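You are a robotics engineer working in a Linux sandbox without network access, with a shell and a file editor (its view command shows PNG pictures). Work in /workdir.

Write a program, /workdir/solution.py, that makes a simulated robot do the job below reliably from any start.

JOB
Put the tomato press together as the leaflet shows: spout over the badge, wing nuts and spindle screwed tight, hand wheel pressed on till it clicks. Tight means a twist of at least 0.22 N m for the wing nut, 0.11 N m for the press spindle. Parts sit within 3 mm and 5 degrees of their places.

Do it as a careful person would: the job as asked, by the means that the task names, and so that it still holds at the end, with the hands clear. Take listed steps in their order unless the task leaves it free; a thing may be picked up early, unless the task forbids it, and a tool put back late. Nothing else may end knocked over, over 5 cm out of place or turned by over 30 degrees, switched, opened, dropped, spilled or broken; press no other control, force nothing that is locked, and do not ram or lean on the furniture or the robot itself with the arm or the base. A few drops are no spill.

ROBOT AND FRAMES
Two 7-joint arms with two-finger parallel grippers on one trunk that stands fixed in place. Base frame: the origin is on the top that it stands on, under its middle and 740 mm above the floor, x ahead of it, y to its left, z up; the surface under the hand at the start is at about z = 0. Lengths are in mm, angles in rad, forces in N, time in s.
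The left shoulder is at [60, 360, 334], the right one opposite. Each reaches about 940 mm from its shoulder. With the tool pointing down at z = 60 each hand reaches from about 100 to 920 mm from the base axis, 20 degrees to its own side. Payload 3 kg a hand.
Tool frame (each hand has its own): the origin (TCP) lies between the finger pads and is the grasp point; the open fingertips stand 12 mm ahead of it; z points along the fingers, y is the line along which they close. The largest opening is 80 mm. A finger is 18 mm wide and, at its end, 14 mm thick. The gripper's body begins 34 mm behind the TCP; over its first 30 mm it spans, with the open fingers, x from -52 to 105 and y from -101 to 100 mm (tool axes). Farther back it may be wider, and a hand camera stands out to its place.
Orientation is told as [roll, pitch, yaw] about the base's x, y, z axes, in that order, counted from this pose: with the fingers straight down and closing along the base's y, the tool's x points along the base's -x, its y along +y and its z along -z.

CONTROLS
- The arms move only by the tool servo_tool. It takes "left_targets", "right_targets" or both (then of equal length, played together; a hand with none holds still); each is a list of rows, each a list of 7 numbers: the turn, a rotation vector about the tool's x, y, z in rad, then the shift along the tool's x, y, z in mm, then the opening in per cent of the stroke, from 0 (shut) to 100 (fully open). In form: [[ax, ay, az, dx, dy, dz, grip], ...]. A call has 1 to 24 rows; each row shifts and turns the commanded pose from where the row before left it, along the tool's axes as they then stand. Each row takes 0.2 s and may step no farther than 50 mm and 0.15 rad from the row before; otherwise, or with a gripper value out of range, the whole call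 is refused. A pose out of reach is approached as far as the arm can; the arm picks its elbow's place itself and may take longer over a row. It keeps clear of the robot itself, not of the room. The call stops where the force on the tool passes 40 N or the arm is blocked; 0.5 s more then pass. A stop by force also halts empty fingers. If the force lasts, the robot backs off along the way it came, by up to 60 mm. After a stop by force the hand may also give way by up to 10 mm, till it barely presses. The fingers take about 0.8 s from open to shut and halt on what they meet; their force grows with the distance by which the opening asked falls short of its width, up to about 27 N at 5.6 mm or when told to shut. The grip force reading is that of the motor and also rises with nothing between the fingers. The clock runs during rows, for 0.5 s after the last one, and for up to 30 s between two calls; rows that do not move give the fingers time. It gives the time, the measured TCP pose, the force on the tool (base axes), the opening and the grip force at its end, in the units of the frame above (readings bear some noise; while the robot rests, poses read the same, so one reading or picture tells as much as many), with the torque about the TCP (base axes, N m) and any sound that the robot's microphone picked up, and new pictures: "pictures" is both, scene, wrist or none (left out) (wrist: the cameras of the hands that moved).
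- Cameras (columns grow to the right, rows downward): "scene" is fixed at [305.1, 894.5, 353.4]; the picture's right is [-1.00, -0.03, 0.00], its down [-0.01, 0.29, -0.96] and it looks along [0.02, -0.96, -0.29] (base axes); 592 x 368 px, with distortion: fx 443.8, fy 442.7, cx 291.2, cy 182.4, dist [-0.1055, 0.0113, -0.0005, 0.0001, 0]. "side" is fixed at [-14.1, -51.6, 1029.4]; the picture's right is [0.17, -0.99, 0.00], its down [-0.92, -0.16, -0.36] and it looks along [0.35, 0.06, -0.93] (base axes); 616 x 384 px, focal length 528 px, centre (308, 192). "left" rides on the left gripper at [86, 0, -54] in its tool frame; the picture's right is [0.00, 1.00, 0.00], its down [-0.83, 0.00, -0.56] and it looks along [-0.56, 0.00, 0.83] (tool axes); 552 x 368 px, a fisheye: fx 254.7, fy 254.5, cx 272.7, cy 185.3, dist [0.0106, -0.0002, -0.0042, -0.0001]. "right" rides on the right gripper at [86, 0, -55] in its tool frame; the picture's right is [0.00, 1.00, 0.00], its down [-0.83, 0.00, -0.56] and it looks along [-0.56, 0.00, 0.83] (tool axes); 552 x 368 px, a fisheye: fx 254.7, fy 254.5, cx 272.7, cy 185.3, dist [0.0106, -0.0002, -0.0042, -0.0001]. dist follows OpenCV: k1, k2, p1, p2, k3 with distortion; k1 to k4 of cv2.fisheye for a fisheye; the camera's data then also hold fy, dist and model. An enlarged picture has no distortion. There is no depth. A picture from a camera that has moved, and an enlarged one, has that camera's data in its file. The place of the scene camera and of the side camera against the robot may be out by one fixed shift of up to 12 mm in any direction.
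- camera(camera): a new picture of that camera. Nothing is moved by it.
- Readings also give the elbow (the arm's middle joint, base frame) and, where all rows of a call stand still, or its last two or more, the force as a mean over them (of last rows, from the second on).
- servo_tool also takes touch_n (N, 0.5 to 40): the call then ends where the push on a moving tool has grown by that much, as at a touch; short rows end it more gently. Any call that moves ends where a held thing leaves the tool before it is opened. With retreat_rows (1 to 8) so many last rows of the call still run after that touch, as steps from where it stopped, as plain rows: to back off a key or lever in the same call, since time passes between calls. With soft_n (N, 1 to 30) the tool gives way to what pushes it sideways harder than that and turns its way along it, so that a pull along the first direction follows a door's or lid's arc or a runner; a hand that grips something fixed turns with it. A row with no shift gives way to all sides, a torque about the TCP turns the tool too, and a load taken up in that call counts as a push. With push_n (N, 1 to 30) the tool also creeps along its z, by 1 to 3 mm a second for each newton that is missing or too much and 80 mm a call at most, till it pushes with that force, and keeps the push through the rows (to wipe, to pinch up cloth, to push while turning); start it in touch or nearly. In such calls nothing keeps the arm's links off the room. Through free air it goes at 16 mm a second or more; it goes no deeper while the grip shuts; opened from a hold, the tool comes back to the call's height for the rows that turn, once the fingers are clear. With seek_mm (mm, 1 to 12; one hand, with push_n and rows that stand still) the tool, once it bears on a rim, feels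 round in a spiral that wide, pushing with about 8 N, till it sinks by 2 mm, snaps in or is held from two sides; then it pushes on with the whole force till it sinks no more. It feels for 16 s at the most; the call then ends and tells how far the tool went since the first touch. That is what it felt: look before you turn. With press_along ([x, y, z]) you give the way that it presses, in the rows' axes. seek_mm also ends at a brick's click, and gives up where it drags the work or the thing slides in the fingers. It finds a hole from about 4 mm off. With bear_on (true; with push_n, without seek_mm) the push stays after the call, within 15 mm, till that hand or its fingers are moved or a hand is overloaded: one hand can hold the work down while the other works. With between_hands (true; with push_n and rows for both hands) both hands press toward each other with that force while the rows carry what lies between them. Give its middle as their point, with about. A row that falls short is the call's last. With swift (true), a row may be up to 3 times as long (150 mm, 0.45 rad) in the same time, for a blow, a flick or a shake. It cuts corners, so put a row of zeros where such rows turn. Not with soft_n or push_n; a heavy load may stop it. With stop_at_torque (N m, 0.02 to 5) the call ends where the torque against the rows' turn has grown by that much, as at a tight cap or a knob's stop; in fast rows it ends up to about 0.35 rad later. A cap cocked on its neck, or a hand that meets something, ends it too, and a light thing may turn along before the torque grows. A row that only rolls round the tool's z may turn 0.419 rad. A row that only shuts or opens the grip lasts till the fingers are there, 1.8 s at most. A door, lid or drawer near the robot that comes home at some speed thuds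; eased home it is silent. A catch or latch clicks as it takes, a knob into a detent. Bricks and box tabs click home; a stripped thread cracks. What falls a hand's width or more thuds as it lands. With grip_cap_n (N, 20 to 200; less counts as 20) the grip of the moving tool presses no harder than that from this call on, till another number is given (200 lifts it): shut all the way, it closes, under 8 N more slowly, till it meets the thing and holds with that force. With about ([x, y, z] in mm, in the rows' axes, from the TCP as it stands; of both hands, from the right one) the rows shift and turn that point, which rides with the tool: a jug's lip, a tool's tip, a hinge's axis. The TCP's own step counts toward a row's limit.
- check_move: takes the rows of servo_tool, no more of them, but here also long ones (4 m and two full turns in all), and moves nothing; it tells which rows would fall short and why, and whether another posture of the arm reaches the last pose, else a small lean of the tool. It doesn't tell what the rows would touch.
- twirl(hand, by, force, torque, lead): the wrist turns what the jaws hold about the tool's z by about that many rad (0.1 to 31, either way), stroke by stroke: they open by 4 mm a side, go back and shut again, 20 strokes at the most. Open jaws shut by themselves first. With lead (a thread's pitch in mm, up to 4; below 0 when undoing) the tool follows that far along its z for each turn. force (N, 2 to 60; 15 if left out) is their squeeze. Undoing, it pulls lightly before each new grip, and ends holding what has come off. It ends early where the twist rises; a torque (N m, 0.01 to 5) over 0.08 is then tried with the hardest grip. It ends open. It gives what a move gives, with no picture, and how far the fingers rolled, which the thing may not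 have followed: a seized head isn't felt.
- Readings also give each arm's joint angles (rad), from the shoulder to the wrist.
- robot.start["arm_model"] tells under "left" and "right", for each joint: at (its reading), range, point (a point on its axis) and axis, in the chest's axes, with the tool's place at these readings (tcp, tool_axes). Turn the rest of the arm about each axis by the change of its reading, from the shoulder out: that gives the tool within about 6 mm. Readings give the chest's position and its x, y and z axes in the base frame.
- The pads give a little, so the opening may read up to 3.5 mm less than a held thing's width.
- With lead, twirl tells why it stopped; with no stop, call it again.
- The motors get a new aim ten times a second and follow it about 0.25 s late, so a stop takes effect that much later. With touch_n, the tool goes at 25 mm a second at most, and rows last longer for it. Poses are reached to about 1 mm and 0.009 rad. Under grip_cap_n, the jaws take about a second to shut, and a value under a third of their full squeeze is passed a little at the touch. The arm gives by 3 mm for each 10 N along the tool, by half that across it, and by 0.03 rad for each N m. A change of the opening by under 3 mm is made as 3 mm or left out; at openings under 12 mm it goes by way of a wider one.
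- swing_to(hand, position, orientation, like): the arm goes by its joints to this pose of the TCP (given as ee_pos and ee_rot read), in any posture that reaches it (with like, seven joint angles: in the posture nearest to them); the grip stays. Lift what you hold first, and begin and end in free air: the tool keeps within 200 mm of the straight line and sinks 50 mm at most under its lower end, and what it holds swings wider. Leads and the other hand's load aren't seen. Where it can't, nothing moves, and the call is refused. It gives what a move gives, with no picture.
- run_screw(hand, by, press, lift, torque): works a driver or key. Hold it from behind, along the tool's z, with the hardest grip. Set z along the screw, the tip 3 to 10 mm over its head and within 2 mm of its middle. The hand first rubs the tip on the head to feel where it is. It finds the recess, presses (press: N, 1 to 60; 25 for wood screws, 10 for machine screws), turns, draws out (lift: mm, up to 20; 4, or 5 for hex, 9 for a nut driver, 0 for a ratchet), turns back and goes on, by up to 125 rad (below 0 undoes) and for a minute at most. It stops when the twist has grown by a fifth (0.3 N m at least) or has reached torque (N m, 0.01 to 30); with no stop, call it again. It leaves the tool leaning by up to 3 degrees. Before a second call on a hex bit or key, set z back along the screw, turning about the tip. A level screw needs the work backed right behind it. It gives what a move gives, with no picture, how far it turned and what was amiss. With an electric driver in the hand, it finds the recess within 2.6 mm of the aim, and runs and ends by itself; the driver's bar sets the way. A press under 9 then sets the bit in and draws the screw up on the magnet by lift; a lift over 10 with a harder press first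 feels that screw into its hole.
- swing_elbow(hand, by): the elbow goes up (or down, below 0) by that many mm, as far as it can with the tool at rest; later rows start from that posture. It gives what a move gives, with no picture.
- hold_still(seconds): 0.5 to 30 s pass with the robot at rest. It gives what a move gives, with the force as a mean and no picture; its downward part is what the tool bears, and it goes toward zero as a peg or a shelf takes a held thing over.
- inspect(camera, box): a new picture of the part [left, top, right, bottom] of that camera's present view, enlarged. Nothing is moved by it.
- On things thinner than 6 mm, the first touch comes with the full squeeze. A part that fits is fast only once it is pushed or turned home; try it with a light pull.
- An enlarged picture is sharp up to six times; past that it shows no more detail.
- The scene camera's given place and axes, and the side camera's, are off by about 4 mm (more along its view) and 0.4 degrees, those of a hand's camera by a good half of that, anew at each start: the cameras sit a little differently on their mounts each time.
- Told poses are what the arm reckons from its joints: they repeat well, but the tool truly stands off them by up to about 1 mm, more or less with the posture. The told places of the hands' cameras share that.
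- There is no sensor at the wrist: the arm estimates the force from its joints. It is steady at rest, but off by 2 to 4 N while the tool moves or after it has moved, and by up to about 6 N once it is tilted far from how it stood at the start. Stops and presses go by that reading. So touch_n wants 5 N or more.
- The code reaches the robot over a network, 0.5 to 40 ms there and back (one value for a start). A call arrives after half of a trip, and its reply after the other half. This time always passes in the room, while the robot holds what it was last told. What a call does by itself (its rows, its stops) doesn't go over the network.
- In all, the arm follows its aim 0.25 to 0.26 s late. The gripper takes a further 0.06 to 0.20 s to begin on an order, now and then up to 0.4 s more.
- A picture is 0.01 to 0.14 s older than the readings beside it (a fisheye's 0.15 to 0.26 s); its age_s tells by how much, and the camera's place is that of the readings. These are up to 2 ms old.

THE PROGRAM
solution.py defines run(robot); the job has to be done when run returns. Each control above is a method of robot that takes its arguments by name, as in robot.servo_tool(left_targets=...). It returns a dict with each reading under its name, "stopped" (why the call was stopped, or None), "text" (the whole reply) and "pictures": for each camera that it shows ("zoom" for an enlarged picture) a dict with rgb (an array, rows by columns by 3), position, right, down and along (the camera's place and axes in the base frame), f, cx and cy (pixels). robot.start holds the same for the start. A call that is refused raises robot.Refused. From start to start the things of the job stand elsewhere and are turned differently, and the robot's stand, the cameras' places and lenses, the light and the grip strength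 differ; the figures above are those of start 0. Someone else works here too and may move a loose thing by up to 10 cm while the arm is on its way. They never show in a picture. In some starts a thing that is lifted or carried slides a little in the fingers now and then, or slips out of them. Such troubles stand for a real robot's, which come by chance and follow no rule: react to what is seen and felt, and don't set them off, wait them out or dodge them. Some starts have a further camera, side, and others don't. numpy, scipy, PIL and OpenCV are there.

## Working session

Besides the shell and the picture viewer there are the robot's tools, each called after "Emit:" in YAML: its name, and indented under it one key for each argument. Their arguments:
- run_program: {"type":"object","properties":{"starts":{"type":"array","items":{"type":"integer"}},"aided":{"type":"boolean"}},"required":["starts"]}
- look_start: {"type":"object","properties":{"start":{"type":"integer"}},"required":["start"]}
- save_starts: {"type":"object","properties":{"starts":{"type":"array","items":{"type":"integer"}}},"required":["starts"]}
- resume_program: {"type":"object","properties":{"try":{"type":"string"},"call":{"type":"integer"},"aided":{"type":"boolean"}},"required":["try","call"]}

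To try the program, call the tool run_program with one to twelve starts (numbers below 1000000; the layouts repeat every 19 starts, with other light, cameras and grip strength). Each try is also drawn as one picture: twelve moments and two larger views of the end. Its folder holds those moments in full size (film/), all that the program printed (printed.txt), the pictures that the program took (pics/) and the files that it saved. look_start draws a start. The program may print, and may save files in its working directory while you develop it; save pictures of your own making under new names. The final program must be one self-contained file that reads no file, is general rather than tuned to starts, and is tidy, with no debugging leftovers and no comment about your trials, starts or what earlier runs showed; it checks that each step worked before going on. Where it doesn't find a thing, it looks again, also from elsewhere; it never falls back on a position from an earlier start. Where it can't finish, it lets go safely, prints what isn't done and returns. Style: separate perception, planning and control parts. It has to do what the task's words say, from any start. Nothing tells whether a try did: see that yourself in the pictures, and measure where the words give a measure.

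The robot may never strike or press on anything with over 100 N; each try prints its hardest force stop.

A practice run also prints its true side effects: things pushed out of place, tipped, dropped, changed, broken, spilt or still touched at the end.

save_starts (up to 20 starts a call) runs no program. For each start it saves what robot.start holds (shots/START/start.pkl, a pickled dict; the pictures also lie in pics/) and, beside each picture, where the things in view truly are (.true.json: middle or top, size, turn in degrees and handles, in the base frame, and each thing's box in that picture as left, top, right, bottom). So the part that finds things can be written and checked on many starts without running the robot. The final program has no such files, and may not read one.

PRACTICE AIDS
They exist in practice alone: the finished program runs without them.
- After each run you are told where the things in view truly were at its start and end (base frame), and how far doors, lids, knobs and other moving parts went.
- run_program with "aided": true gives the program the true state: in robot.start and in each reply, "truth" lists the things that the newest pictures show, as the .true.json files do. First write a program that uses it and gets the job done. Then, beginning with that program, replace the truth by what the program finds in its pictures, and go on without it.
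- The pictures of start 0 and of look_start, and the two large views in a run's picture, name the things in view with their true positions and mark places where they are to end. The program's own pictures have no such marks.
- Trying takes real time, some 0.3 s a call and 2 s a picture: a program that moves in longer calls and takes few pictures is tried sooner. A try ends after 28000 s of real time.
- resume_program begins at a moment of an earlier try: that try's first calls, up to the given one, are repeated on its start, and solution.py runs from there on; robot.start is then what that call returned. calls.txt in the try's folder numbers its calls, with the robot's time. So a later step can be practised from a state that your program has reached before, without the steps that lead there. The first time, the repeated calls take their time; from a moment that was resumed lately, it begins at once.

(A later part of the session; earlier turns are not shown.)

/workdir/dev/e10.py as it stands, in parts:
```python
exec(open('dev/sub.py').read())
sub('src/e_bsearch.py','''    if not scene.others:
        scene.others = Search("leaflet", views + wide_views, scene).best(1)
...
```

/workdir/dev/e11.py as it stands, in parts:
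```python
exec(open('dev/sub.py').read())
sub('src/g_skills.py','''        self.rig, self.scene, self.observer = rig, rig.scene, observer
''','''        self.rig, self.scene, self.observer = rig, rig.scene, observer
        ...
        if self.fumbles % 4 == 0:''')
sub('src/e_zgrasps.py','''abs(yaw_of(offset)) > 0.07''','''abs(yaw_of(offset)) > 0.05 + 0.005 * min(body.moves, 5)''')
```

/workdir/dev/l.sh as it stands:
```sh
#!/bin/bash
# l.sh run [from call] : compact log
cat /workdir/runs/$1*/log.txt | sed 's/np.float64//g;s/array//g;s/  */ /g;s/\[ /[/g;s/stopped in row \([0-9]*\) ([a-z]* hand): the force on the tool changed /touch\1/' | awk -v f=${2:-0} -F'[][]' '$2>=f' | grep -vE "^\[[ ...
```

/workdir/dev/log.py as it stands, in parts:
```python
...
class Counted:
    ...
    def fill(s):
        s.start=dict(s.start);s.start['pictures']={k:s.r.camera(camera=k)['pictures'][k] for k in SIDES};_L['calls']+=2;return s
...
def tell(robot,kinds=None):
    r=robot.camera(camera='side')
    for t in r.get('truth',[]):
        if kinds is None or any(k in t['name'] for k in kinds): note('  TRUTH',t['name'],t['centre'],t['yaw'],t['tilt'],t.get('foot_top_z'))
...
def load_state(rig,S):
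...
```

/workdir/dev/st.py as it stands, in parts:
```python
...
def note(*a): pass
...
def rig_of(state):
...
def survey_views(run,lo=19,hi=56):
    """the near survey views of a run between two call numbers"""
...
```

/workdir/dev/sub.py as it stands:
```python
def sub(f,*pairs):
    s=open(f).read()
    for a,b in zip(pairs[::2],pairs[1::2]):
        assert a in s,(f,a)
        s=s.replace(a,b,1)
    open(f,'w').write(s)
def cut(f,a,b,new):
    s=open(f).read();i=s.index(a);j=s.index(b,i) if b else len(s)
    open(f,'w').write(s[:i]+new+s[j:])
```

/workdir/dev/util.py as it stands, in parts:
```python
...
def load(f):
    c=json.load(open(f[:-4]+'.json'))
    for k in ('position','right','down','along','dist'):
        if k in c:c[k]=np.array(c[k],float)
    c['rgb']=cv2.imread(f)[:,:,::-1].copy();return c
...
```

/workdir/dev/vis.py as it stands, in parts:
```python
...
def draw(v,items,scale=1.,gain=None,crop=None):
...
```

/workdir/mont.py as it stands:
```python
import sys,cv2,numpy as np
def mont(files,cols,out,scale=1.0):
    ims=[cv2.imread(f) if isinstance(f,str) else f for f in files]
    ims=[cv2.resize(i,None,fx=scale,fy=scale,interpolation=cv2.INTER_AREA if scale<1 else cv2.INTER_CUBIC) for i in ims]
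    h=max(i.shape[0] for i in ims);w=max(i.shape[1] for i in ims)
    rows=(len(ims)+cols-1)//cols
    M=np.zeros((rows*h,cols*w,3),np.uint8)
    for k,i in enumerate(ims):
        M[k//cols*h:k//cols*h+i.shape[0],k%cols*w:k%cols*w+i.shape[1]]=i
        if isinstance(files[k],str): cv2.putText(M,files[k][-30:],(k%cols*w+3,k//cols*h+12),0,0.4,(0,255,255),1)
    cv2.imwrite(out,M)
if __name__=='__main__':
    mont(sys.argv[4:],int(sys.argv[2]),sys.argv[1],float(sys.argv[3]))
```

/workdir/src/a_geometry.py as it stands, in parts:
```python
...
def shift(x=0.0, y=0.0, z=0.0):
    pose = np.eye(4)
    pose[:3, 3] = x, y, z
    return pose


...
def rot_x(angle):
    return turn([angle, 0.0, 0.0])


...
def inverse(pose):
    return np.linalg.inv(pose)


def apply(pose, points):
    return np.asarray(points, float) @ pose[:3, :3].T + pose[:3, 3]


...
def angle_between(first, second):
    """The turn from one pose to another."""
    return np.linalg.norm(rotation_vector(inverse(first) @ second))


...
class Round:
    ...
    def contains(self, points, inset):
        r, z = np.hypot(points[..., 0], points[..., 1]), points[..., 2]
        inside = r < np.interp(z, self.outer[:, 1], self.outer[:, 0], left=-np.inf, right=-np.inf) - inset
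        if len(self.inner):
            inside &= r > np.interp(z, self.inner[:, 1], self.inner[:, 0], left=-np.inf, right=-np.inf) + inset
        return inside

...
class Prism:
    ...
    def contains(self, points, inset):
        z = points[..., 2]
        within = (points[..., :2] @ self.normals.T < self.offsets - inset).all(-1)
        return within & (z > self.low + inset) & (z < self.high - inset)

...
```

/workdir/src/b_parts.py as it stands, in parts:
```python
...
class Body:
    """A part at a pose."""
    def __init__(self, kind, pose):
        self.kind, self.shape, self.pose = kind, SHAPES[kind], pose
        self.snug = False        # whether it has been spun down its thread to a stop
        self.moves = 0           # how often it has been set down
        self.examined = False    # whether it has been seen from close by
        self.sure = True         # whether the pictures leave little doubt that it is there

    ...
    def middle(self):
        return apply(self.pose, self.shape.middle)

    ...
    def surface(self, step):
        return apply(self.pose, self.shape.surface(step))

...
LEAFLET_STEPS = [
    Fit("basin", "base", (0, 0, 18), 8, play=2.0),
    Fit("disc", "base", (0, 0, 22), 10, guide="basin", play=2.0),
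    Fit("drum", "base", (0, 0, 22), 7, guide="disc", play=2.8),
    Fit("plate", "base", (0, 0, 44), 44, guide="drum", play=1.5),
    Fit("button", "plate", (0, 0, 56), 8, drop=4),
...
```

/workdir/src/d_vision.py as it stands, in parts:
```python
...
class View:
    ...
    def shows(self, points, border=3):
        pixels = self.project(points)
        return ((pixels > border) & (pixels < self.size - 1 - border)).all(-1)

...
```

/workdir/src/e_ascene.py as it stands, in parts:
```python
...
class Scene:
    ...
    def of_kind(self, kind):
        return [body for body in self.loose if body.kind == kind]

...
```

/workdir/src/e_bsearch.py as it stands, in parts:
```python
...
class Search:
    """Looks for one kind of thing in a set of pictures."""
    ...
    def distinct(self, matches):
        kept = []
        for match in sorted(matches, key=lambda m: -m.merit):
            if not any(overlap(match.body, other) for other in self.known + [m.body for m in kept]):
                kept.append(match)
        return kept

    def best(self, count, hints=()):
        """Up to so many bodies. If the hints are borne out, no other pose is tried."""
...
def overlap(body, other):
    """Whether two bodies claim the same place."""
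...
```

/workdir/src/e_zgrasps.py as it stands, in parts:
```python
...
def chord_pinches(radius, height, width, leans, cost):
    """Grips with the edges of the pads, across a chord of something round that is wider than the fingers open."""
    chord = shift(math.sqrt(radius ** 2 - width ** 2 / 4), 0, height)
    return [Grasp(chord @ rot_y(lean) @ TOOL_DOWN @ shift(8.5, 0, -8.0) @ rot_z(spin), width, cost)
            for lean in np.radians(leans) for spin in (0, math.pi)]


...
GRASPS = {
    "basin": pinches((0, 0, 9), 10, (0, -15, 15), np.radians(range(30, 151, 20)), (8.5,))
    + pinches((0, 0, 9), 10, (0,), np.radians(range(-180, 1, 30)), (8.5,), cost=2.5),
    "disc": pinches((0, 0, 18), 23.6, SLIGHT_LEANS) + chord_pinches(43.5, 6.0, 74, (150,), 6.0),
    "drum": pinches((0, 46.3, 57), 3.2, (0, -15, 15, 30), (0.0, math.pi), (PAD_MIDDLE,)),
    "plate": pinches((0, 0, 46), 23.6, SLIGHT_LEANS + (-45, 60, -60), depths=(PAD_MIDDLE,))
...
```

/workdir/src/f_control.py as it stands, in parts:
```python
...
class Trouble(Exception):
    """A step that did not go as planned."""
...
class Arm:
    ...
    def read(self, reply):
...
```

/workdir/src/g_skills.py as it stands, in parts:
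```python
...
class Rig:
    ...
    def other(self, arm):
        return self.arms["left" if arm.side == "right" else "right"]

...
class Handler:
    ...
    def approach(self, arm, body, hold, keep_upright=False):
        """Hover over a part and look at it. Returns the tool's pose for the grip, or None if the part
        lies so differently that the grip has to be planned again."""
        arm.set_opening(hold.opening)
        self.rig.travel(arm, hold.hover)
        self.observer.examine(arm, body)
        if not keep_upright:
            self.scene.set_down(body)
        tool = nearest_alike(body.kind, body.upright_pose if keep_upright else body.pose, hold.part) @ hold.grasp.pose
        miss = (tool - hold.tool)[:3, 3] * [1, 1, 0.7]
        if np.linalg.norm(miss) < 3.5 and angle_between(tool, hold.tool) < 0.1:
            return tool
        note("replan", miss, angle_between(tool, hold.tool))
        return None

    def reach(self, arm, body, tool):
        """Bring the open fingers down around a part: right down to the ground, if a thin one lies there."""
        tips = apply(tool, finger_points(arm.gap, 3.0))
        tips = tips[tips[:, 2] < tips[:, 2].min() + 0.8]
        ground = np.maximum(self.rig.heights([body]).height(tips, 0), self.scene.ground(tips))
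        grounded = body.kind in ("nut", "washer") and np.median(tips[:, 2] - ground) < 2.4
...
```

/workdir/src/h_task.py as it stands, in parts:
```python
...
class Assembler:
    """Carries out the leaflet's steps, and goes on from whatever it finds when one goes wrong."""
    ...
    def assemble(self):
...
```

```bash
cd /workdir && cat dev/mk.py dev/r1.py; cat > dev/e12.py <<'E'
exec(open('dev/sub.py').read())
sub('src/e_zgrasps.py','chord_pinches(43.5, 6.0, 74, (150,), 6.0)','chord_pinches(43.5, 6.0, 73, (150,), 6.0)')
sub('src/e_bsearch.py','''    return "board" not in other.kind and apart < body.shape.reach + other.shape.reach and \\
        other.shape.contains(apply(inverse(other.pose), body.surface(6.0)), 1.0).mean() > 0.15
''','''    if "board" in other.kind or apart > body.shape.reach + other.shape.reach:
        return False
    pierced = other.kind in GRASPS and body.shape.contains(apply(inverse(body.pose), other.surface(3.0)), 3.0).sum() > 15
    return pierced or other.shape.contains(apply(inverse(other.pose), body.surface(6.0)), 1.0).mean() > 0.15
''')
sub('src/g_skills.py','''        if np.linalg.norm(miss) < 3.5 and angle_between(tool, hold.tool) < 0.1:
            return tool
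        note("replan", miss, angle_between(tool, hold.tool))
        return None
''','''        if np.linalg.norm(miss) < 3.5 and angle_between(tool, hold.tool) < 0.1:
            body.surprises = 0
            return tool
        note("replan", miss, angle_between(tool, hold.tool))
        body.surprises += 1
        if body.surprises > 3:
            self.scene.absent += [copy.copy(body)] * 2
            raise Trouble(f"what was taken for the {body.kind} looks different each time")
        return None
''')
sub('src/b_parts.py','''        self.moves = 0 ''','''        self.surprises = 0       # how often in a row it has not lain as expected
        self.moves = 0 ''')
E
python3 dev/e12.py; cat > /tmp/a.py <<'E'
exec(open('/workdir/dev/st.py').read())
r,rig=rig_of('046_start123/state_0056*');sc=rig.scene;disc=sc.of_kind('disc')[0];w=sc.of_kind('wheel')[0]
def n(b,o): return b.shape.contains(apply(inverse(b.pose), o.surface(3.0)), 3.0).sum()
print(n(w,disc),overlap(w,disc))
for m,t in [((256.63,315.24,17.63),math.pi),((263.71,313.76,23.61),0),((266.26,297.37,19.25),0),((270.56,297.05,19.11),0),((261.27,299.70,14.81),0)]:
    b=Body('wheel',shift(*m)@rot_x(t)@shift(*-w.shape.middle));print(n(b,disc),overlap(b,disc))
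# true neighbours in all saved states
for f in sorted(glob.glob('/workdir/runs/04[356]_start*/state_*')):
    S=pickle.load(open(f,'rb'));B=[Body(k[0],k[1]) for k in S['loose']+S['built']]
    for i,b in enumerate(B):
        for o in B:
            if o is not b and o.kind in GRASPS and np.linalg.norm(b.middle-o.middle)<b.shape.reach+o.shape.reach and n(b,o)>3: print(f[14:],b.kind,o.kind,n(b,o),b.middle.round(),o.middle.round())
E
python3 /tmp/a.py | head -50
```

```text
"""mk.py state.pkl extra.py: solution.py that resumes from a saved state"""
import sys,glob,base64,pickle
src=''.join(open(f).read() for f in sorted(glob.glob('src/*.py'))+['dev/log.py'])
raw=open(sys.argv[1],'rb').read()
src+='\nimport base64\nSTATE=_pk.loads(base64.b64decode(%r))\n'%base64.b64encode(raw).decode()
src+='''def resumed(robot):
    robot=Counted(robot,STATE['calls']).fill();sc=Scene();rig=Rig(robot,sc);load_state(rig,STATE);ob=Observer(rig)
    return robot,sc,rig,ob,Handler(rig,ob)
'''
open('solution.py','w').write(src+''.join(open(f).read() for f in sys.argv[2:]))
compile(open('solution.py').read(),'s','exec');print('call',pickle.loads(raw)['calls'])
def run(robot):
    robot=Counted(robot,STATE['calls']).fill();A=Assembler(robot);load_state(A.rig,STATE);A.astray=STATE['extra']
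    for b in A.scene.built: b.snug=b.kind=='nut'
    tell(robot,['nut','spindle','wheel','washer'])
    A.assemble();A.retire();tell(robot)
114 True
421 True
99 True
97 True
80 True
113 True
043_start102/state_0391_button.pkl plate disc 29 [283.00  57.00  76.00] [283.00  58.00  33.00]
043_start102/state_0447_surveyed.pkl plate disc 29 [285.00  59.00  76.00] [285.00  59.00  33.00]
043_start102/state_0493_sleeve.pkl plate disc 27 [284.00  58.00  76.00] [284.00  60.00  33.00]
043_start102/state_0543_sleeve.pkl plate disc 30 [284.00  58.00  76.00] [285.00  60.00  33.00]
043_start102/state_0606_crossbar.pkl plate disc 27 [282.00  58.00  76.00] [282.00  59.00  33.00]
043_start102/state_0669_washer.pkl base crossbar 4 [281.00  60.00  78.00] [282.00  60.00 140.00]
043_start102/state_0669_washer.pkl plate disc 26 [283.00  60.00  76.00] [284.00  61.00  33.00]
043_start102/state_0731_washer.pkl base crossbar 4 [281.00  58.00  78.00] [283.00  58.00 140.00]
043_start102/state_0731_washer.pkl plate disc 26 [283.00  59.00  76.00] [284.00  60.00  33.00]
043_start102/state_0773_nut.pkl base crossbar 4 [281.00  65.00  78.00] [283.00  65.00 140.00]
043_start102/state_0773_nut.pkl plate disc 26 [283.00  64.00  76.00] [284.00  65.00  33.00]
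043_start102/state_1010_nut.pkl base crossbar 4 [281.00  57.00  78.00] [282.00  57.00 140.00]
043_start102/state_1010_nut.pkl plate disc 28 [283.00  57.00  76.00] [284.00  59.00  33.00]
043_start102/state_1064_surveyed.pkl base crossbar 4 [282.00  59.00  79.00] [284.00  59.00 140.00]
043_start102/state_1064_surveyed.pkl plate disc 28 [284.00  60.00  76.00] [285.00  61.00  33.00]
043_start102/state_1112_surveyed.pkl base crossbar 4 [283.00  59.00  79.00] [284.00  59.00 140.00]
043_start102/state_1112_surveyed.pkl plate disc 28 [285.00  60.00  76.00] [286.00  61.00  33.00]
043_start102/state_1250_surveyed.pkl base crossbar 4 [283.00  59.00  79.00] [284.00  59.00 140.00]
043_start102/state_1250_surveyed.pkl plate disc 28 [285.00  59.00  76.00] [285.00  61.00  33.00]
043_start102/state_1492_spindle.pkl base crossbar 4 [281.00  58.00  78.00] [283.00  58.00 140.00]
043_start102/state_1492_spindle.pkl plate disc 37 [283.00  57.00  76.00] [285.00  58.00  33.00]
043_start102/state_1627_wheel.pkl base crossbar 4 [280.00  59.00  78.00] [281.00  59.00 140.00]
043_start102/state_1627_wheel.pkl plate disc 40 [281.00  58.00  76.00] [284.00  59.00  33.00]
043_start102/state_1627_wheel.pkl crossbar spindle 52 [281.00  59.00 140.00] [281.00  59.00 152.00]
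043_start102/state_1627_wheel.pkl spindle crossbar 16 [281.00  59.00 152.00] [281.00  59.00 140.00]
043_start106/state_0317_button.pkl plate disc 35 [198.00 116.00  76.00] [198.00 115.00  33.00]
043_start106/state_0372_sleeve.pkl plate disc 36 [198.00 117.00  76.00] [198.00 116.00  33.00]
043_start106/state_0436_sleeve.pkl plate disc 38 [199.00 116.00  76.00] [199.00 115.00  33.00]
043_start106/state_0491_crossbar.pkl plate disc 38 [199.00 116.00  76.00] [200.00 115.00  33.00]
043_start106/state_0547_washer.pkl base crossbar 4 [199.00 116.00  79.00] [198.00 116.00 140.00]
043_start106/state_0547_washer.pkl plate disc 37 [197.00 117.00  76.00] [198.00 116.00  33.00]
043_start106/state_0591_washer.pkl base crossbar 4 [200.00 116.00  79.00] [199.00 116.00 140.00]
043_start106/state_0591_washer.pkl plate disc 37 [198.00 117.00  76.00] [199.00 116.00  33.00]
043_start106/state_0639_nut.pkl base crossbar 4 [200.00 116.00  79.00] [198.00 116.00 140.00]
043_start106/state_0639_nut.pkl plate disc 37 [198.00 116.00  76.00] [199.00 115.00  33.00]
043_start106/state_0895_nut.pkl base crossbar 4 [201.00 117.00  78.00] [199.00 117.00 140.00]
043_start106/state_0895_nut.pkl plate disc 39 [198.00 117.00  76.00] [199.00 115.00  33.00]
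043_start106/state_1008_surveyed.pkl base crossbar 4 [200.00 116.00  78.00] [198.00 116.00 140.00]
043_start106/state_1008_surveyed.pkl plate disc 39 [198.00 116.00  76.00] [198.00 114.00  33.00]
043_start106/state_1348_spindle.pkl base crossbar 4 [200.00 115.00  79.00] [198.00 115.00 140.00]
043_start106/state_1348_spindle.pkl plate disc 47 [198.00 119.00  76.00] [198.00 117.00  33.00]
043_start106/state_1473_wheel.pkl base crossbar 4 [200.00 114.00  79.00] [198.00 114.00 140.00]
043_start106/state_1473_wheel.pkl plate disc 53 [197.00 116.00  76.00] [198.00 113.00  33.00]
043_start106/state_1473_wheel.pkl crossbar spindle 52 [198.00 114.00 140.00] [198.00 114.00 153.00]Traceback (most recent call last):
  File "/tmp/a.py", line 12, in <module>
    if o is not b and o.kind in GRASPS and np.linalg.norm(b.middle-o.middle)<b.shape.reach+o.shape.reach and n(b,o)>3: print(f[14:],b.kind,o.kind,n(b,o),b.middle.round(),o.middle.round())
                                                                                                                       ~~~~~^^^^^^^^^^^^^^^^^^^^^^^^^^^^^^^^^^^^^^^^^^^^^^^^^^^^^^^^^^^^^^^
BrokenPipeError: [Errno 32] Broken pipe
```

```bash
cd /workdir && cat > dev/e13.py <<'E'
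exec(open('dev/sub.py').read())
sub('src/e_bsearch.py','''    if "board" in other.kind or apart > body.shape.reach + other.shape.reach:
        return False
    pierced = other.kind in GRASPS and body.shape.contains(apply(inverse(body.pose), other.surface(3.0)), 3.0).sum() > 15
    return pierced or other.shape.contains(apply(inverse(other.pose), body.surface(6.0)), 1.0).mean() > 0.15
''','''    return "board" not in other.kind and apart < body.shape.reach + other.shape.reach and \\
        other.shape.contains(apply(inverse(other.pose), body.surface(6.0)), 1.0).mean() > 0.15


def pierced(body, other):
    """Whether a piece of the other body reaches deep into this one."""
    return np.linalg.norm(body.middle - other.middle) < body.shape.reach + other.shape.reach and \\
        body.shape.contains(apply(inverse(body.pose), other.surface(3.0)), 3.0).sum() > 40
''','''            if not any(overlap(match.body, other) for other in self.known + [m.body for m in kept]):
''','''            if not any(overlap(match.body, other) for other in self.known + [m.body for m in kept]) \\
                    and not any(pierced(match.body, other) for other in self.scene.loose if other in self.known):
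''')
E
python3 dev/e13.py; cat > /tmp/a.py <<'E'
exec(open('/workdir/dev/st.py').read())
def note(*a): print(' '.join(str(a).replace('np.float64','').replace('array','').split()))
V=survey_views('046_start123');print(len(V));r,rig=rig_of('046_start123/state_0056*');sc=rig.scene
sc.loose=[b for b in sc.loose if b.kind in('crossbar','basin','drum','plate','disc')]
S=Search('wheel',V,sc);b=S.best(1)[0];print(b.pose)
ims=[]
for v in V:
    if v.shows(b.middle,20): ims.append(cv2.resize(draw(v,[(b.shape,b.pose)],3,crop=40),(300,300)))
cv2.imwrite('/tmp/a.jpg',np.hstack(ims[:5]))
E
python3 /tmp/a.py; cat > dev/r3.py <<'E'
def run(robot):
    robot=Counted(robot,STATE['calls']).fill();A=Assembler(robot);load_state(A.rig,STATE);A.astray=STATE['extra']
    del LEAFLET_STEPS[3:]
    tell(robot,['disc'])
    try: A.assemble()
    except Trouble as t: print('END',t)
    tell(robot,['disc','drum','basin'])
E
python3 dev/mk.py runs/046_start123/state_0462_surveyed.pkl dev/r3.py
```

```text
14
('wheel', [((0.55), ([ 339.00, -448.00, 18.00]), 42), ((0.47), ([740.00, 157.00, 31.00]), 88)])
[[   0.99   -0.03    0.13  337.45]
 [   0.11    0.74   -0.66 -439.66]
 [  -0.08    0.67    0.74    8.59]
 [   0.00    0.00    0.00    1.00]]
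call 462
```

View /tmp/a.jpg

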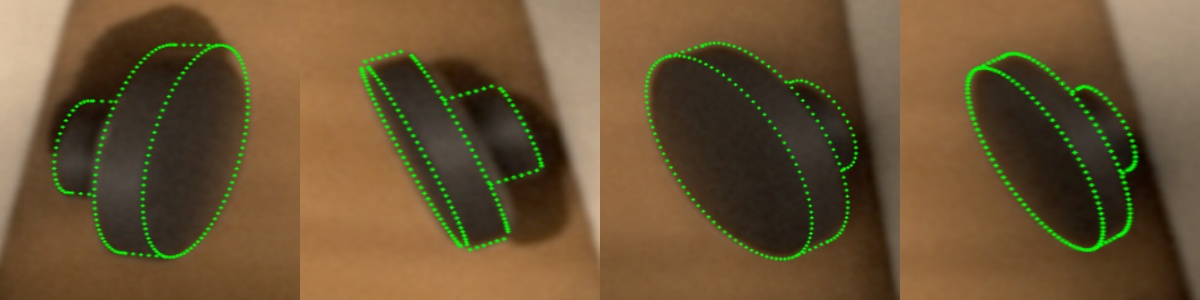

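Emit:
resume_program:
  try: "046_start123"
  call: 462

```text
start 123: the program ran to its end; ended at 1106 s after 323 calls; force stops 0; side effects: none; picture: runs/047_start123/film.png
truly, at the start (base frame, mm): press base middle [326.0, -50.0, 78.0], turned 3.0 degrees; juice basin middle [440.0, 294.0, 21.0], turned -26.0 degrees; draining disc middle [257.0, 315.0, 19.0], turned -90.0 degrees; pierced drum middle [440.0, 112.0, 41.0], turned -60.0 degrees; pressing plate middle [270.0, 160.0, 40.0], turned -90.0 degrees; thrust button middle [243.0, -392.0, 15.0], turned -4.0 degrees; press crossbar middle [430.0, -300.0, 20.0], turned -90.0 degrees; column sleeve middle [360.0, -200.0, 63.0], turned -90.0 degrees; washer middle [270.0, -195.0, 18.0], turned -90.0 degrees; column sleeve middle [360.0, -255.0, 63.0], turned -90.0 degrees; washer middle [270.0, -245.0, 18.0], turned -90.0 degrees; wing nut middle [244.0, -314.0, 16.0], turned -79.0 degrees; wing nut middle [288.0, -359.0, 16.0], turned -87.0 degrees; press spindle middle [416.0, -429.0, 20.0], turned -151.0 degrees; hand wheel middle [339.0, -450.0, 18.0], turned 28.0 degrees; press leaflet middle [615.0, -35.0, 133.0], turned -90.0 degrees
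truly, at the end (base frame, mm): press base middle [326.0, -50.0, 78.0], turned 3.0 degrees; juice basin middle [325.0, -61.0, 31.0], turned 3.0 degrees; draining disc middle [320.0, 121.0, 19.0], turned -130.0 degrees; pierced drum middle [440.0, 112.0, 41.0], turned -60.0 degrees; pressing plate middle [247.0, 187.0, 40.0], turned -86.0 degrees; thrust button middle [243.0, -392.0, 15.0], turned -4.0 degrees; press crossbar middle [430.0, -300.0, 20.0], turned -90.0 degrees; column sleeve middle [360.0, -200.0, 63.0], turned -90.0 degrees; washer middle [270.0, -195.0, 18.0], turned -90.0 degrees; column sleeve middle [360.0, -255.0, 63.0], turned -90.0 degrees; washer middle [270.0, -245.0, 18.0], turned -90.0 degrees; wing nut middle [244.0, -314.0, 16.0], turned -79.0 degrees; wing nut middle [288.0, -359.0, 16.0], turned -87.0 degrees; press spindle middle [416.0, -429.0, 20.0], turned -151.0 degrees; hand wheel middle [339.0, -450.0, 18.0], turned 28.0 degrees; white drying board middle [345.0, 235.0, 4.0], turned -90.0 degrees
At the disc: the fingers do not close on the disc as they should. Looking again.
At the disc: the fingers met something on their way to the disc. Looking again.
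At the disc: the fingers met something on their way to the disc. Looking again.
At the disc: the fingers met something on their way to the disc. Looking again.
END the fingers met something on their way to the disc
```

```bash
cd /workdir; W=170 dev/l.sh 047 | grep -vE "settle|level" | head -50; ls runs/047*/ | grep -E "^s[0-9]" | head -8 | tr '\n' ' '
```

```text
[465] CPU disc 1 rss 89 20:36:47
[465] ===== disc left [357.24 217.05 18.85] 149.999 73 11.579 [342.84 213.75 48.45] 1.200 80.000 80.000 0.000
[475] examine disc [355.99 216.81 18.72] 3.142 moved [-1.25 -0.25 -0.13] 0.860
[478] down False [-0.00 -0.41 0.82] [0.70 -0.50 0.10]
[479] shut 0.000 [0.70 -0.40 0.20]
[480] open 79.700 [0.70 -0.50 0.20]
[482] ===== disc left [355.99 216.81 18.85] 149.999 73 11.592 [342.84 213.75 48.45] 1.200 80.000 80.000 0.000
[492] examine disc [341.70 200.21 19.24] 3.142 moved [-14.29 -16.60 0.39] 0.840
[492] replan [-14.40 -16.51 -0.00] 0.004
[492] ===== disc left [341.70 200.21 18.85] 149.999 73 11.726 [342.84 213.75 48.45] 1.200 80.000 80.000 0.000
[502] examine disc [341.80 199.80 18.96] 3.142 moved [0.10 -0.41 0.11] 0.835
[504] down False [-0.02 -0.02 0.22] [1.00 0.20 -0.80]
[505] shut 0.000 [1.00 0.20 -0.80]
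[506] open 79.700 [1.00 0.20 -0.80]
[508] ===== disc left [341.80 199.80 18.85] 149.999 73 11.786 [342.84 213.75 48.45] 1.200 80.000 80.000 0.000
[518] examine disc [330.94 182.25 19.16] 3.142 moved [-10.87 -17.55 0.31] 0.833
[518] replan [-10.40 -17.80 -0.00] 0.015
[518] ===== disc left [330.94 182.25 18.85] 149.999 73 12.038 [342.84 213.75 48.45] 1.200 80.000 80.000 0.000
[530] examine disc [330.58 181.59 18.77] 3.142 moved [-0.35 -0.66 -0.08] 0.848
[533] down False [0.38 0.58 -0.38] [1.90 -0.80 0.10]
[534] shut 0.000 [1.80 -0.80 0.10]
[535] open 79.600 [1.80 -0.90 0.10]
[537] ===== disc left [330.58 181.59 18.85] 149.999 73 12.050 [342.84 213.75 48.45] 1.200 80.000 80.000 0.000
[549] examine disc [324.25 162.09 19.04] 3.142 moved [-6.33 -19.50 0.19] 0.826
[549] replan [-6.11 -19.56 0.00] 0.007
[549] ===== disc left [324.25 162.09 18.85] 149.999 73 13.367 [342.84 213.75 48.45] 1.200 80.000 80.000 0.000
[561] examine disc [324.11 162.05 18.62] 3.142 moved [-0.15 -0.04 -0.23] 0.846
[563] down False [0.06 0.24 0.02] [0.30 -0.80 0.00]
[564] shut 0.000 [0.70 -1.20 -0.30]
[565] open 80.100 [0.70 -1.30 -0.40]
[567] TROUBLE the fingers do not close on the disc as they should
[598] CPU surveyed 22 rss 206 20:38:34
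[598] ===== disc left [319.10 143.82 18.85] 149.999 73 12.433 [291.16 216.38 48.45] 1.200 80.000 80.000 0.000
[608] examine disc [318.60 143.05 18.96] 3.142 moved [-0.50 -0.76 0.11] 0.822
[611] touch 2.322 [0.00 -0.60 -0.40]
[611] down True [0.46 0.08 2.32] [0.00 -0.60 -0.40]
[613] shut 0.000 [0.50 -0.70 -2.30]
[614] open 79.600 [0.40 -0.70 -2.30]
[616] ===== disc left [318.60 143.05 18.85] 149.999 73 12.461 [291.16 216.38 48.45] 1.200 80.000 80.000 0.000
[626] examine disc [319.16 121.01 19.34] 3.142 moved [0.56 -22.04 0.49] 0.820
[626] replan [0.36 -22.03 -0.00] 0.006
[626] ===== disc left [319.16 121.01 18.85] 149.999 73 12.930 [291.16 216.38 48.45] 1.200 80.000 80.000 0.000
[637] examine disc [319.92 121.46 19.55] 3.142 moved [0.77 0.45 0.70] 0.828
[641] touch 21.721 [-1.40 -0.90 3.70]
[641] down True [-0.32 0.59 21.72] [-1.40 -0.90 3.70]
[641] TROUBLE the fingers met something on their way to the disc
[673] CPU surveyed 35 rss 206 20:39:37
[673] ===== disc left [319.68 121.50 18.85] 149.999 73 12.905 [291.16 216.62 48.45] 1.200 80.000 80.000 0.000
[686] examine disc [320.77 121.45 19.22] 3.142 moved [1.09 -0.05 0.37] 0.747
[689] touch 22.221 [-1.10 -1.50 3.50]
s001_475.jpg s002_475.jpg s003_492.jpg s004_492.jpg s005_502.jpg s006_502.jpg s007_518.jpg s008_518.jpg 
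```

```bash
cd /workdir && W=150 dev/l.sh 046_start130 480 | grep -E "=====|TROUBLE|RESCUE|CHECK|REPLY|NOT CONF|examine washer|replan|CPU|seek" | head -70; W=150 dev/l.sh 046_start125 900 | grep -E "=====|TROUBLE|RESCUE|REPLY|NOT CONF|examine|nut \[\(" | head -20
```

```text
[521] CHECK crossbar [0.43 -0.82 -1.34] 0.002 -1.336
[521] CPU washer 120 rss 371 19:56:40
[521] ===== washer left [271.43 -95.81 17.50] 0.256 22 1.681 [296.31 48.17 144.00] 0.000 34.000 34.000 2.500
[534] examine washer [269.57 -96.48 17.23] 0.000 moved [-1.87 -0.67 -0.27] 0.816
[566] examine washer [297.50 46.59 145.91] 0.000 moved [0.75 -0.06 0.37] 0.852
[566] CHECK washer [-0.20 0.77 0.38] -2.446 0.408
[566] CPU washer 133 rss 371 19:57:32
[566] ===== washer right [271.44 -144.96 17.50] 15.002 22 2.388 [140.83 94.24 144.00] 0.000 34.000 34.000 5
[578] examine washer [271.37 -146.06 16.98] 0.000 moved [-0.07 -1.10 -0.52] 0.704
[612] examine washer [141.06 96.32 144.45] 0.000 moved [-0.08 0.48 -0.76] 0.659
[612] CHECK washer [8.90 1.11 -1.03] 0.606 inf
[612] RESCUE washer washer 1 0
[612] RESCUE washer washer 1 1
[612] ===== washer right [288.40 47.71 145.50] 0.256 22 3.643 [395.00 24.96 0.00] 0.000 34.000 34.000 0.000
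[622] press NOT CONFIRMED [2.04 -0.60 -0.55] 0.429
[622] examine washer [297.08 45.92 145.04] 0.000 moved [8.68 -1.79 -0.46] 0.718
[622] replan [8.68 -1.79 -0.00] 0.015
[622] RESCUE washer washer 2 0
[622] RESCUE washer crossbar 2 1
[622] ===== crossbar right [210.34 72.84 140.00] 0.256 32 1.725 [350.00 294.96 8.01] 0.000 44.000 44.000 0.000
[632] replan [7.82 -2.22 -0.85] 0.006
[632] RESCUE washer crossbar 2 0
[632] ===== washer right [141.06 96.32 144.45] 0.256 22 4.368 [395.00 69.96 0.00] 0.000 34.000 34.000 0.000
[641] press NOT CONFIRMED [3.24 -0.50 1.16] 0.178
[641] examine washer [140.33 96.41 145.20] 0.000 moved [-0.73 0.09 0.76] 0.691
[664] RESCUE washer crossbar 1 0
[664] ===== washer right [297.08 45.92 145.50] 0.256 22 3.546 [395.00 -20.04 0.00] 0.000 34.000 34.000 0.000
[673] press NOT CONFIRMED [-0.43 0.24 -0.67] 0.326
[673] examine washer [297.44 46.05 145.35] 0.000 moved [0.36 0.13 -0.15] 0.634
[696] RESCUE washer crossbar 0 0
[696] ===== crossbar right [218.16 70.61 138.79] 0.256 32 0.421 [211.49 73.80 128.00] 0.000 44.000 44.000 0.000
[727] press NOT CONFIRMED [-0.09 -0.44 -0.11] 0.401
[727] TROUBLE the press is not where it was
[763] CPU surveyed 205 rss 371 20:02:14
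[763] ===== crossbar right held 0.467 33.000 0.191 [220.89 72.62 128.00] 0.000 33.000 45.000 0.000
[777] press NOT CONFIRMED [-0.26 4.16 -1.35] 0.377
[777] TROUBLE the press is not where it was
[813] CPU surveyed 216 rss 371 20:03:36
[813] ===== crossbar right held 0.467 33.000 0.191 [220.87 72.72 128.00] 0.000 33.000 45.000 0.000
[849] CHECK crossbar [0.17 0.08 -0.31] 0.002 -0.308
[849] ===== washer right [397.48 -18.80 1.50] 0.256 22 3.521 [297.61 48.24 144.00] 0.000 34.000 34.000 0.000
[858] examine washer [395.15 -18.90 1.13] 0.000 moved [-2.33 -0.10 -0.37] 0.843
[885] seek [297.70 47.60 156.40] [-0.60 0.80 -0.80] t: 1187.9 stopped in row 3 (right hand): it sank and bears again, or is held from two sides; the c
[894] examine washer [297.52 48.26 144.78] 0.000 moved [-0.53 -0.12 -0.50] 0.825
[894] CHECK washer [-0.53 -0.32 -0.75] 0.477 -0.723
[894] ===== washer right [395.69 71.39 1.50] 0.256 22 4.235 [141.60 97.20 144.00] 0.000 34.000 34.000 0.000
[904] examine washer [394.34 69.43 0.62] 0.000 moved [-1.35 -1.96 -0.88] 0.861
[940] examine washer [141.98 96.19 144.69] 0.000 moved [0.05 -0.20 -0.38] 0.841
[940] CHECK washer [0.83 -0.58 -0.77] -1.272 -0.811
[940] CPU nut 244 rss 371 20:06:37
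[940] ===== nut left [239.14 -212.81 15.97] 80.614 41.237686 10.203 [304.61 205.57 11.36] 0.440 53.237686 53.237686 0.000
[954] replan [-1.85 -7.71 0.18] 0.198
[954] ===== nut right [237.42 -219.16 16.00] 60.807 40.70101 10.902 [394.28 -198.57 11.36] 0.440 52.70101 52.70101 0.000
[974] ===== nut right [237.84 -217.41 16.16] 59.079 40.559296 9.996 [394.28 -198.57 11.36] 0.440 52.559296 52.559296 0.000
[992] ===== nut right [238.61 -219.27 16.10] 59.433 40.596146 9.931 [394.28 -198.57 11.36] 0.440 52.596146 52.596146 0.000
[1015] ===== nut right held 60.079 40.200 4.870 [305.01 -243.03 11.36] 0.440 40.200 52.200 0.000
[1027] ===== nut left [305.00 -243.78 18.40] 0.256 41.500 1.529 [297.50 46.61 154.60] 0.000 53.500 53.500 0.000
[1085] CHECK nut [-0.77 0.48 -0.96] 1.720 -0.926
[1085] ===== fasten nut 0.000 right 2.373 [-0.45 0.65 1.46 2.43 -0.91 0.87 -2.89]
[1133] CHECK nut [-0.70 0.10 -0.29] -1.864 -0.253
[1133] CPU nut 304 rss 371 20:12:57
[1144] ===== nut right [223.35 -57.23 7.08] 120.336 41.227913 9.870 [350.00 216.62 15.87] 1.571 53.227913 48.227913 6.000
[1179] ===== nut left [350.00 206.22 15.87] 75.000 40.700928 9.840 [349.79 296.94 11.36] 0.440 52.700928 52.700928 0.000
[1201] ===== nut left [350.83 206.25 15.87] 76.165 40.726307 10.086 [349.79 296.94 11.36] 0.440 52.726307 52.726307 0.000
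[1219] ===== nut left [350.17 206.57 15.87] 76.376 40.72332 10.207 [349.79 296.94 11.36] 0.440 52.72332 52.72332 0.000
[1253] ===== nut right [350.00 296.22 18.40] 0.256 41.500 2.494 [142.25 95.79 154.60] 0.000 53.500 53.500 0.000
[1313] CHECK nut [2.42 -0.19 -0.70] 1.439 -0.732
[1313] ===== fasten nut 0.000 right 0.674 [-0.10 0.52 1.46 2.47 -0.79 0.78 -2.33]
[1325] replan [4.12 -0.51 -0.47] 0.006
[1325] ===== fasten nut -0.674 right 0.674 [-0.09 0.45 1.44 2.48 -0.70 0.73 -2.40]
[915] ===== nut right held 58.344 40.000 4.706 [215.52 -148.73 11.36] 0.440 40.000 52.000 0.000
[917] TROUBLE the nut slipped out of the fingers
[948] nut [((0.63), ([269.00, -128.00, 15.00]), 89), ((0.22), ([192.00, 119.00, 158.00]), 62)]
[948] ===== nut right [268.63 -127.68 16.00] 59.355 40.59983 10.492 [349.34 -56.54 11.36] 0.440 52.59983 52.59983 0.000
[960] examine nut [269.63 -127.62 15.05] 1.586 moved [1.00 0.05 -0.95] 0.738
[967] ===== nut right [269.63 -127.62 15.89] 60.861 40.819275 10.754 [349.64 -147.56 11.36] 0.440 52.819275 52.819275 0.000
[977] examine nut [268.47 -127.23 15.06] 1.595 moved [-1.16 0.39 -0.83] 0.648
[984] ===== nut right [268.47 -127.23 15.88] 61.411 40.659092 10.736 [349.64 -147.56 11.36] 0.440 52.659092 52.659092 0.000
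[992] examine nut [266.19 -160.30 9.56] 3.142 moved [-2.29 -33.07 -6.33] 0.273
[992] TROUBLE the nut is not where it was
[1023] nut [((0.6), ([268.00, -162.00, 18.00]), 0), ((0.2), ([284.00, -165.00, 18.00]), 85)]
[1034] examine nut [270.54 -161.36 17.88] 0.000 moved [2.33 0.69 -0.22] 0.706
[1034] ===== nut left [270.54 -161.36 18.10] 0.256 15.983373 4.166 [204.40 35.45 154.60] 0.000 22.983372 27.983372 0.000
[1044] examine nut [269.71 -162.38 18.01] 0.000 moved [-0.82 -1.02 -0.09] 0.715
[1056] ===== nut left held 1.243 15.200 0.842 [204.40 35.45 154.60] 0.000 15.200 27.200 0.000
[1094] examine nut [205.38 35.07 157.42] 0.000 moved [0.55 1.45 0.02] 0.767
[1094] ===== fasten nut 0.000 left 0.826 [0.25 -0.41 1.03 2.83 0.61 0.63 0.75]
[1103] examine nut [204.54 33.91 157.57] 0.000 moved [-1.02 -0.56 0.17] 0.769
[1142] examine nut [204.00 34.38 158.06] 0.000 moved [-1.09 0.66 0.66] 0.760
[1142] ===== spindle left [272.66 -199.69 19.76] 75.000 23.600 4.001 [312.04 -157.40 10.00] 0.000 35.600 35.600 0.000
```

```bash
cd /workdir && W=190 dev/l.sh 046_start130 440 | grep -E "press|support|examine" | head -32; ls runs/046_start130/ | grep -E "^s[0-9]+_(59[0-9]|6[0-2][0-9]|727|777)\.jpg" | tr '\n' ' '; grep -h "\] press " runs/04[356]_start*/log.txt | grep -v NOT | sed 's/\[ */[/g;s/  */ /g' | awk '{for(i=1;i<=NF;i++) if($i=="moved"){gsub(/[][]/,"",$(i+1));gsub(/[][]/,"",$(i+2)); d=sqrt($(i+1)^2+$(i+2)^2); if(d>3.5) print $1,d,$(i+3)}}' | tr '\n' ';'; grep -h "\] press " runs/04[356]_start*/log.txt | wc -l; grep -c "NOT CONF" runs/04[356]_start*/log.txt | tr '\n' ' '
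```

```text
[445] press [217.92 71.09 -0.00] -0.306 moved [-0.71 0.28] 0.751 [0.5, -0.1] [0.5, -0.1] [1.3, 0.4] [0.4, -0.3]
[445] support base [217.84 71.09 -0.69] moved [-0.08 0.00 -0.69] 0.775
[471] press [220.14 72.87 -0.00] -0.305 moved [2.22 1.78] 0.703 [0.2, 0.2] [0.3, 0.1] [0.6, 0.4] [0.1, -0.2]
[471] examine sleeve [141.27 98.44 72.68] 0.000 moved [1.82 2.63 0.37] 0.718
[481] examine crossbar [470.43 -297.32 16.89] 0.315 moved [1.57 1.60 -1.57] 0.791
[506] press [217.76 72.64 -0.00] -0.311 moved [-2.38 -0.23] 0.752 [0.2, 0.2] [0.3, 0.1] [0.6, 0.4] [0.1, -0.2]
[506] support base [218.06 72.49 -0.16] moved [0.29 -0.16 -0.16] 0.746
[521] press [218.15 72.95 -0.00] -0.307 moved [0.38 0.31] 0.639 [0.5, 0.0] [0.5, 0.0] [1.3, 0.4] [0.2, -1.0]
[521] examine crossbar [218.27 72.06 138.66] 0.000 moved [0.23 -0.42 -1.18] 0.734
[534] examine washer [269.57 -96.48 17.23] 0.000 moved [-1.87 -0.67 -0.27] 0.816
[550] press [219.15 70.43 -0.00] -0.304 moved [1.00 -2.53] 0.743 [-0.6, 0.4] [-0.1, 0.3] [0.3, 0.9] [-0.2, -0.3]
[550] support base [218.42 70.91 0.04] moved [-0.73 0.48 0.04] 0.713
[566] press [219.17 70.01 -0.00] -0.300 moved [0.03 -0.41] 0.723 [-2.9, 1.1] [-0.5, 0.7] [-0.0, 2.2] [-0.6, 0.0]
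[566] examine washer [297.50 46.59 145.91] 0.000 moved [0.75 -0.06 0.37] 0.852
[578] examine washer [271.37 -146.06 16.98] 0.000 moved [-0.07 -1.10 -0.52] 0.704
[596] press [215.44 71.48 -0.00] -0.308 moved [-3.73 1.47] 0.530 [-0.7, 1.4] [1.8, 1.1] [2.2, 2.5] [1.6, 0.4]
[596] support base [219.29 70.98 -0.29] moved [3.85 -0.50 -0.29] 0.743
[612] press [210.35 72.85 -0.00] -0.312 moved [-5.09 1.37] 0.645 [6.7, 1.8] [9.2, 1.5] [9.6, 2.9] [9.1, 0.8]
[612] examine washer [141.06 96.32 144.45] 0.000 moved [-0.08 0.48 -0.76] 0.659
[622] press NOT CONFIRMED [2.04 -0.60 -0.55] 0.429
[622] examine washer [297.08 45.92 145.04] 0.000 moved [8.68 -1.79 -0.46] 0.718
[632] press [211.49 73.80 -0.00] -0.326 moved [1.14 0.96] 0.502 [8.5, -0.2] [8.8, -0.7] [8.5, 0.4] [7.9, -1.5]
[632] examine crossbar [218.16 70.61 138.79] 0.000 moved [7.82 -2.22 -1.21] 0.778
[641] press NOT CONFIRMED [3.24 -0.50 1.16] 0.178
[641] examine washer [140.33 96.41 145.20] 0.000 moved [-0.73 0.09 0.76] 0.691
[673] press NOT CONFIRMED [-0.43 0.24 -0.67] 0.326
[673] examine washer [297.44 46.05 145.35] 0.000 moved [0.36 0.13 -0.15] 0.634
[708] press [213.43 75.47 -0.00] -0.328 moved [1.93 1.67] 0.535 [6.9, 0.0] [7.7, -0.6] [7.3, 0.2] [7.2, -0.7]
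[708] examine crossbar [219.48 72.27 139.61] 0.000 moved [1.32 1.66 0.82] 0.740
[727] press NOT CONFIRMED [-0.09 -0.44 -0.11] 0.401
[727] TROUBLE the press is not where it was
[777] press NOT CONFIRMED [-0.26 4.16 -1.35] 0.377
s083_596.jpg s084_596.jpg s085_598.jpg s086_612.jpg s087_612.jpg s088_622.jpg s089_622.jpg s103_727.jpg s104_727.jpg s105_727.jpg s106_727.jpg s107_777.jpg s108_777.jpg s109_777.jpg s110_777.jpg [773] 4.11546 0.398;[932] 6.5209 0.681;[959] 3.53986 0.708;[681] 9.54487 0.411;[1383] 3.57262 0.487;[637] 3.90415 0.631;[1249] 4.00281 0.645;[601] 3.57834 0.673;[393] 3.78431 0.655;[817] 3.98329 0.660;[947] 4.11108 0.659;[322] 3.59356 0.773;[785] 3.53163 0.625;[970] 3.80522 0.579;[596] 4.00921 0.530;[612] 5.27115 0.645;[1313] 3.81811 0.626;[1325] 3.90512 0.593;634
runs/043_start102/log.txt:0 runs/043_start106/log.txt:0 runs/043_start111/log.txt:0 runs/043_start112/log.txt:0 runs/043_start113/log.txt:0 runs/043_start99/log.txt:0 runs/045_start114/log.txt:0 runs/045_start115/log.txt:0 runs/045_start116/log.txt:0 runs/045_start117/log.txt:0 runs/045_start119/log.txt:0 runs/045_start120/log.txt:0 runs/046_start118/log.txt:0 runs/046_start122/log.txt:0 runs/046_start123/log.txt:0 runs/046_start124/log.txt:0 runs/046_start125/log.txt:0 runs/046_start126/log.txt:0 runs/046_start130/log.txt:5 
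```

```bash
cd /workdir && python3 mont.py /tmp/a.jpg 2 0.8 runs/046_start130/s083_596.jpg runs/046_start130/s086_612.jpg runs/046_start130/s087_612.jpg runs/046_start130/s088_622.jpg; sed -n '/^def visible_edges/,/^def held_pose/p' src/d_vision.py; grep -n "def show" -A14 dev/log.py
```

```text
def visible_edges(shape, pose, view, others=()):
    """Points and tangents, in the shape's frame, of the edges that the view should show."""
    field = view.pixel_size(apply(pose, shape.middle)) * view.size[0]
    step = float(np.clip(min(shape.reach / 16, field / 70), 1.0, 6.0))
    points, tangents = shape.edges(apply(inverse(pose), view.eye), step)
    world = apply(pose, points)
    seen = view.shows(world)
    seen &= np.abs((unit(world - view.eye) * (tangents @ pose[:3, :3].T)).sum(1)) < 0.95
    for blocker, place in [(shape, pose), *view.blockers, *others]:
        seen[seen] = ~hidden_by(blocker, place, world[seen], view.eye)
    return points[seen], tangents[seen]


def match_edges(view, points, tangents, spread):
    """For each edge point: the normal across the line of sight, how far off the picture's edge
    lies along it (mm), and how sure that is."""
    normals = unit(np.cross(tangents, points - view.eye))
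    pixel = view.pixel_size(points.mean(0))
    spread = max(spread, 1.2 * pixel)
    step = max(0.7 * pixel, spread / 8)
    offsets = np.arange(-int(2.5 * spread / step) - 1, int(2.5 * spread / step) + 2) * step
    direction = unit(view.project(points + 0.2 * tangents) - view.project(points))
    profile = view.edge_strength(view.project(points[:, None] + offsets[:, None] * normals[:, None]),
                                 direction[:, None])
    before, here, after = profile[:, :-2], profile[:, 1:-1], profile[:, 2:]
    peak = offsets[1:-1] + step * np.clip((after - before) / np.maximum(4 * here - 2 * before - 2 * after, 1e-6), -0.5, 0.5)
    weight = ((here > before) & (here >= after)) * here ** 3 * np.exp(-0.5 * (peak / spread) ** 2)
    total = weight.sum(1)
    return normals, (weight * peak).sum(1) / (total + 1e-9), total / (total + 0.08)


def edge_equations(view, pose, edges, spread, pivot):
    """Normal equations for a small turn about the pivot and a shift that align the edges."""
    if len(edges[0]) < 4:
        return np.zeros((6, 6)), np.zeros(6)
    points = apply(pose, edges[0])
    normals, offsets, weights = match_edges(view, points, edges[1] @ pose[:3, :3].T, spread)
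    rows = np.c_[np.cross(points - pivot, normals), normals]
    weights = weights / (0.3 * spread + view.pixel_size(pivot)) ** 2 / 4
    return (rows.T * weights) @ rows, (rows.T * weights) @ offsets


def discount_size(matrix, vector, sight, doubt):
    """The equations if, by its size in the picture, a thing's distance is known only within the doubt."""
    along = np.r_[0.0, 0.0, 0.0, unit(sight)]
    column = matrix @ along
    gain = column / (along @ column + 1 / doubt ** 2)
    return matrix - np.outer(gain, column), vector - gain * (along @ vector)


def nudged(pose, twist, pivot):
    return shift(*(pivot + twist[3:])) @ turn(twist[:3]) @ shift(*-pivot) @ pose


FREE = (0.5, 0.5, 0.5, 30.0, 30.0, 30.0)
LEVEL = (1e-4, 1e-4, 0.5, 30.0, 30.0, 30.0)


def fit_pose(shape, pose, views, spreads=(3.0, 1.5, 0.7, 0.35), doubt=FREE, others=(), about=None):
    """The pose near the given one at which the shape's edges lie on those of the pictures.
    doubt: how far the pose may be off, as turns and shifts (base axes) of a point of the shape;
    or their covariance."""
    prior, total = np.linalg.inv(doubt if np.ndim(doubt) == 2 else np.diag(np.square(doubt))), np.zeros(6)
    size_doubt = 0.45 / np.median(shape.high - shape.low)
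    for spread in spreads:
        edges = [visible_edges(shape, pose, view, others) for view in views]
        for _ in range(5):
            pivot = apply(pose, shape.middle if about is None else about)
            matrix, vector = prior.copy(), -prior @ total
            for view, seen in zip(views, edges):
                sight = apply(pose, shape.middle) - view.eye
                a, b = discount_size(*edge_equations(view, pose, seen, spread, pivot), sight,
                                     size_doubt * np.linalg.norm(sight))
                matrix, vector = matrix + a, vector + b
            twist = 1.3 * np.linalg.solve(matrix, vector)
            pose, total = nudged(pose, twist, pivot), total + twist
            if np.linalg.norm(twist[3:]) + shape.reach * np.linalg.norm(twist[:3]) < 0.04 * spread:
                break
    return pose


def confirmed_edges(shape, pose, views, others=(), tolerance=0.5):
    """For each of the shape's visible edge points: how well the pictures confirm it (0 to 1), and its normal."""
    values, normals = [np.zeros(0)], [np.zeros((0, 3))]
    for view in views:
        points, tangents = visible_edges(shape, pose, view, others)
        if len(points) >= 4:
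            normal, _, value = match_edges(view, apply(pose, points), tangents @ pose[:3, :3].T, tolerance)
            values, normals = values + [value], normals + [normal]
    return np.concatenate(values), np.concatenate(normals)


def edge_support(shape, pose, views, others=(), tolerance=0.5):
    """0 to 1: the share of the shape's visible edges that the pictures confirm."""
    values, _ = confirmed_edges(shape, pose, views, others, tolerance)
    return float(values.sum() / (len(values) + 4))


def weakest_support(values, normals):
    """The share of confirmed edges across that level direction in which it is least."""
    level = normals[:, :2]
    return np.linalg.eigvals(np.linalg.solve(level.T @ level + 2 * np.eye(2), (level.T * values) @ level)).real.min()


NARROWING = (3.0, 1.5, 0.7, 0.35)


def best_fit(shape, pose, views, doubt, others=(), about=None, widest=3.0):
    """Like fit_pose, but a wide search is believed only where it does better than a narrow one.
    Also gives the share of the edges that the pictures confirm."""
    best = pose, -1.0
    for first in reversed(range(NARROWING.index(widest), len(NARROWING) - 1)):
        found = fit_pose(shape, pose, views, NARROWING[first:], doubt, others, about)
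        support = edge_support(shape, found, views, others, 0.3)
        best = (found, support) if support > best[1] + 0.005 else best
    return best


def held_pose(shape, taken, last, view, downs):
9:def show(views,items,others=()):
10-    names={id(v):k for k,v in SHAPES.items()};names[id(FINGER)]='finger';nm=lambda L:[(names[id(s)],p) for s,p in L]
11-    _pk.dump(([(int(v.rgb.sum()),v.pose,v.focal,v.centre,nm(v.blockers),v.wood) for v in views],nm(items),nm(others)),open('d%03d_%d_%s.pkl'%(_L['n']+1,_L['calls'],names[id(items[0][0])]),'wb'))
12-    for v in views:
13-        im=v.rgb[:,:,::-1].astype(np.float32);g=200/max(np.percentile(im,97),1)
14-        im=np.clip(255*(im*g/255)**0.75,0,255).astype(np.uint8).copy()
15-        for sh,pose in items:
16-            p,t=visible_edges(sh,pose,v,others)
17-            for u in v.project(apply(pose,p)): cv2.circle(im,(int(round(u[0]*16)),int(round(u[1]*16))),14,(0,255,0),-1,cv2.LINE_AA,4)
18-        _L['n']+=1;cv2.imwrite('s%03d_%d.jpg'%(_L['n'],_L['calls']),im)
19-class Counted:
20-    def __init__(s,r,first=0): s.r=r;s.start=r.start;s.Refused=r.Refused;_L['calls']=first;s.last=r.start
21-    def fill(s):
22-        s.start=dict(s.start);s.start['pictures']={k:s.r.camera(camera=k)['pictures'][k] for k in SIDES};_L['calls']+=2;return s
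23-    def __getattr__(s,k):
```

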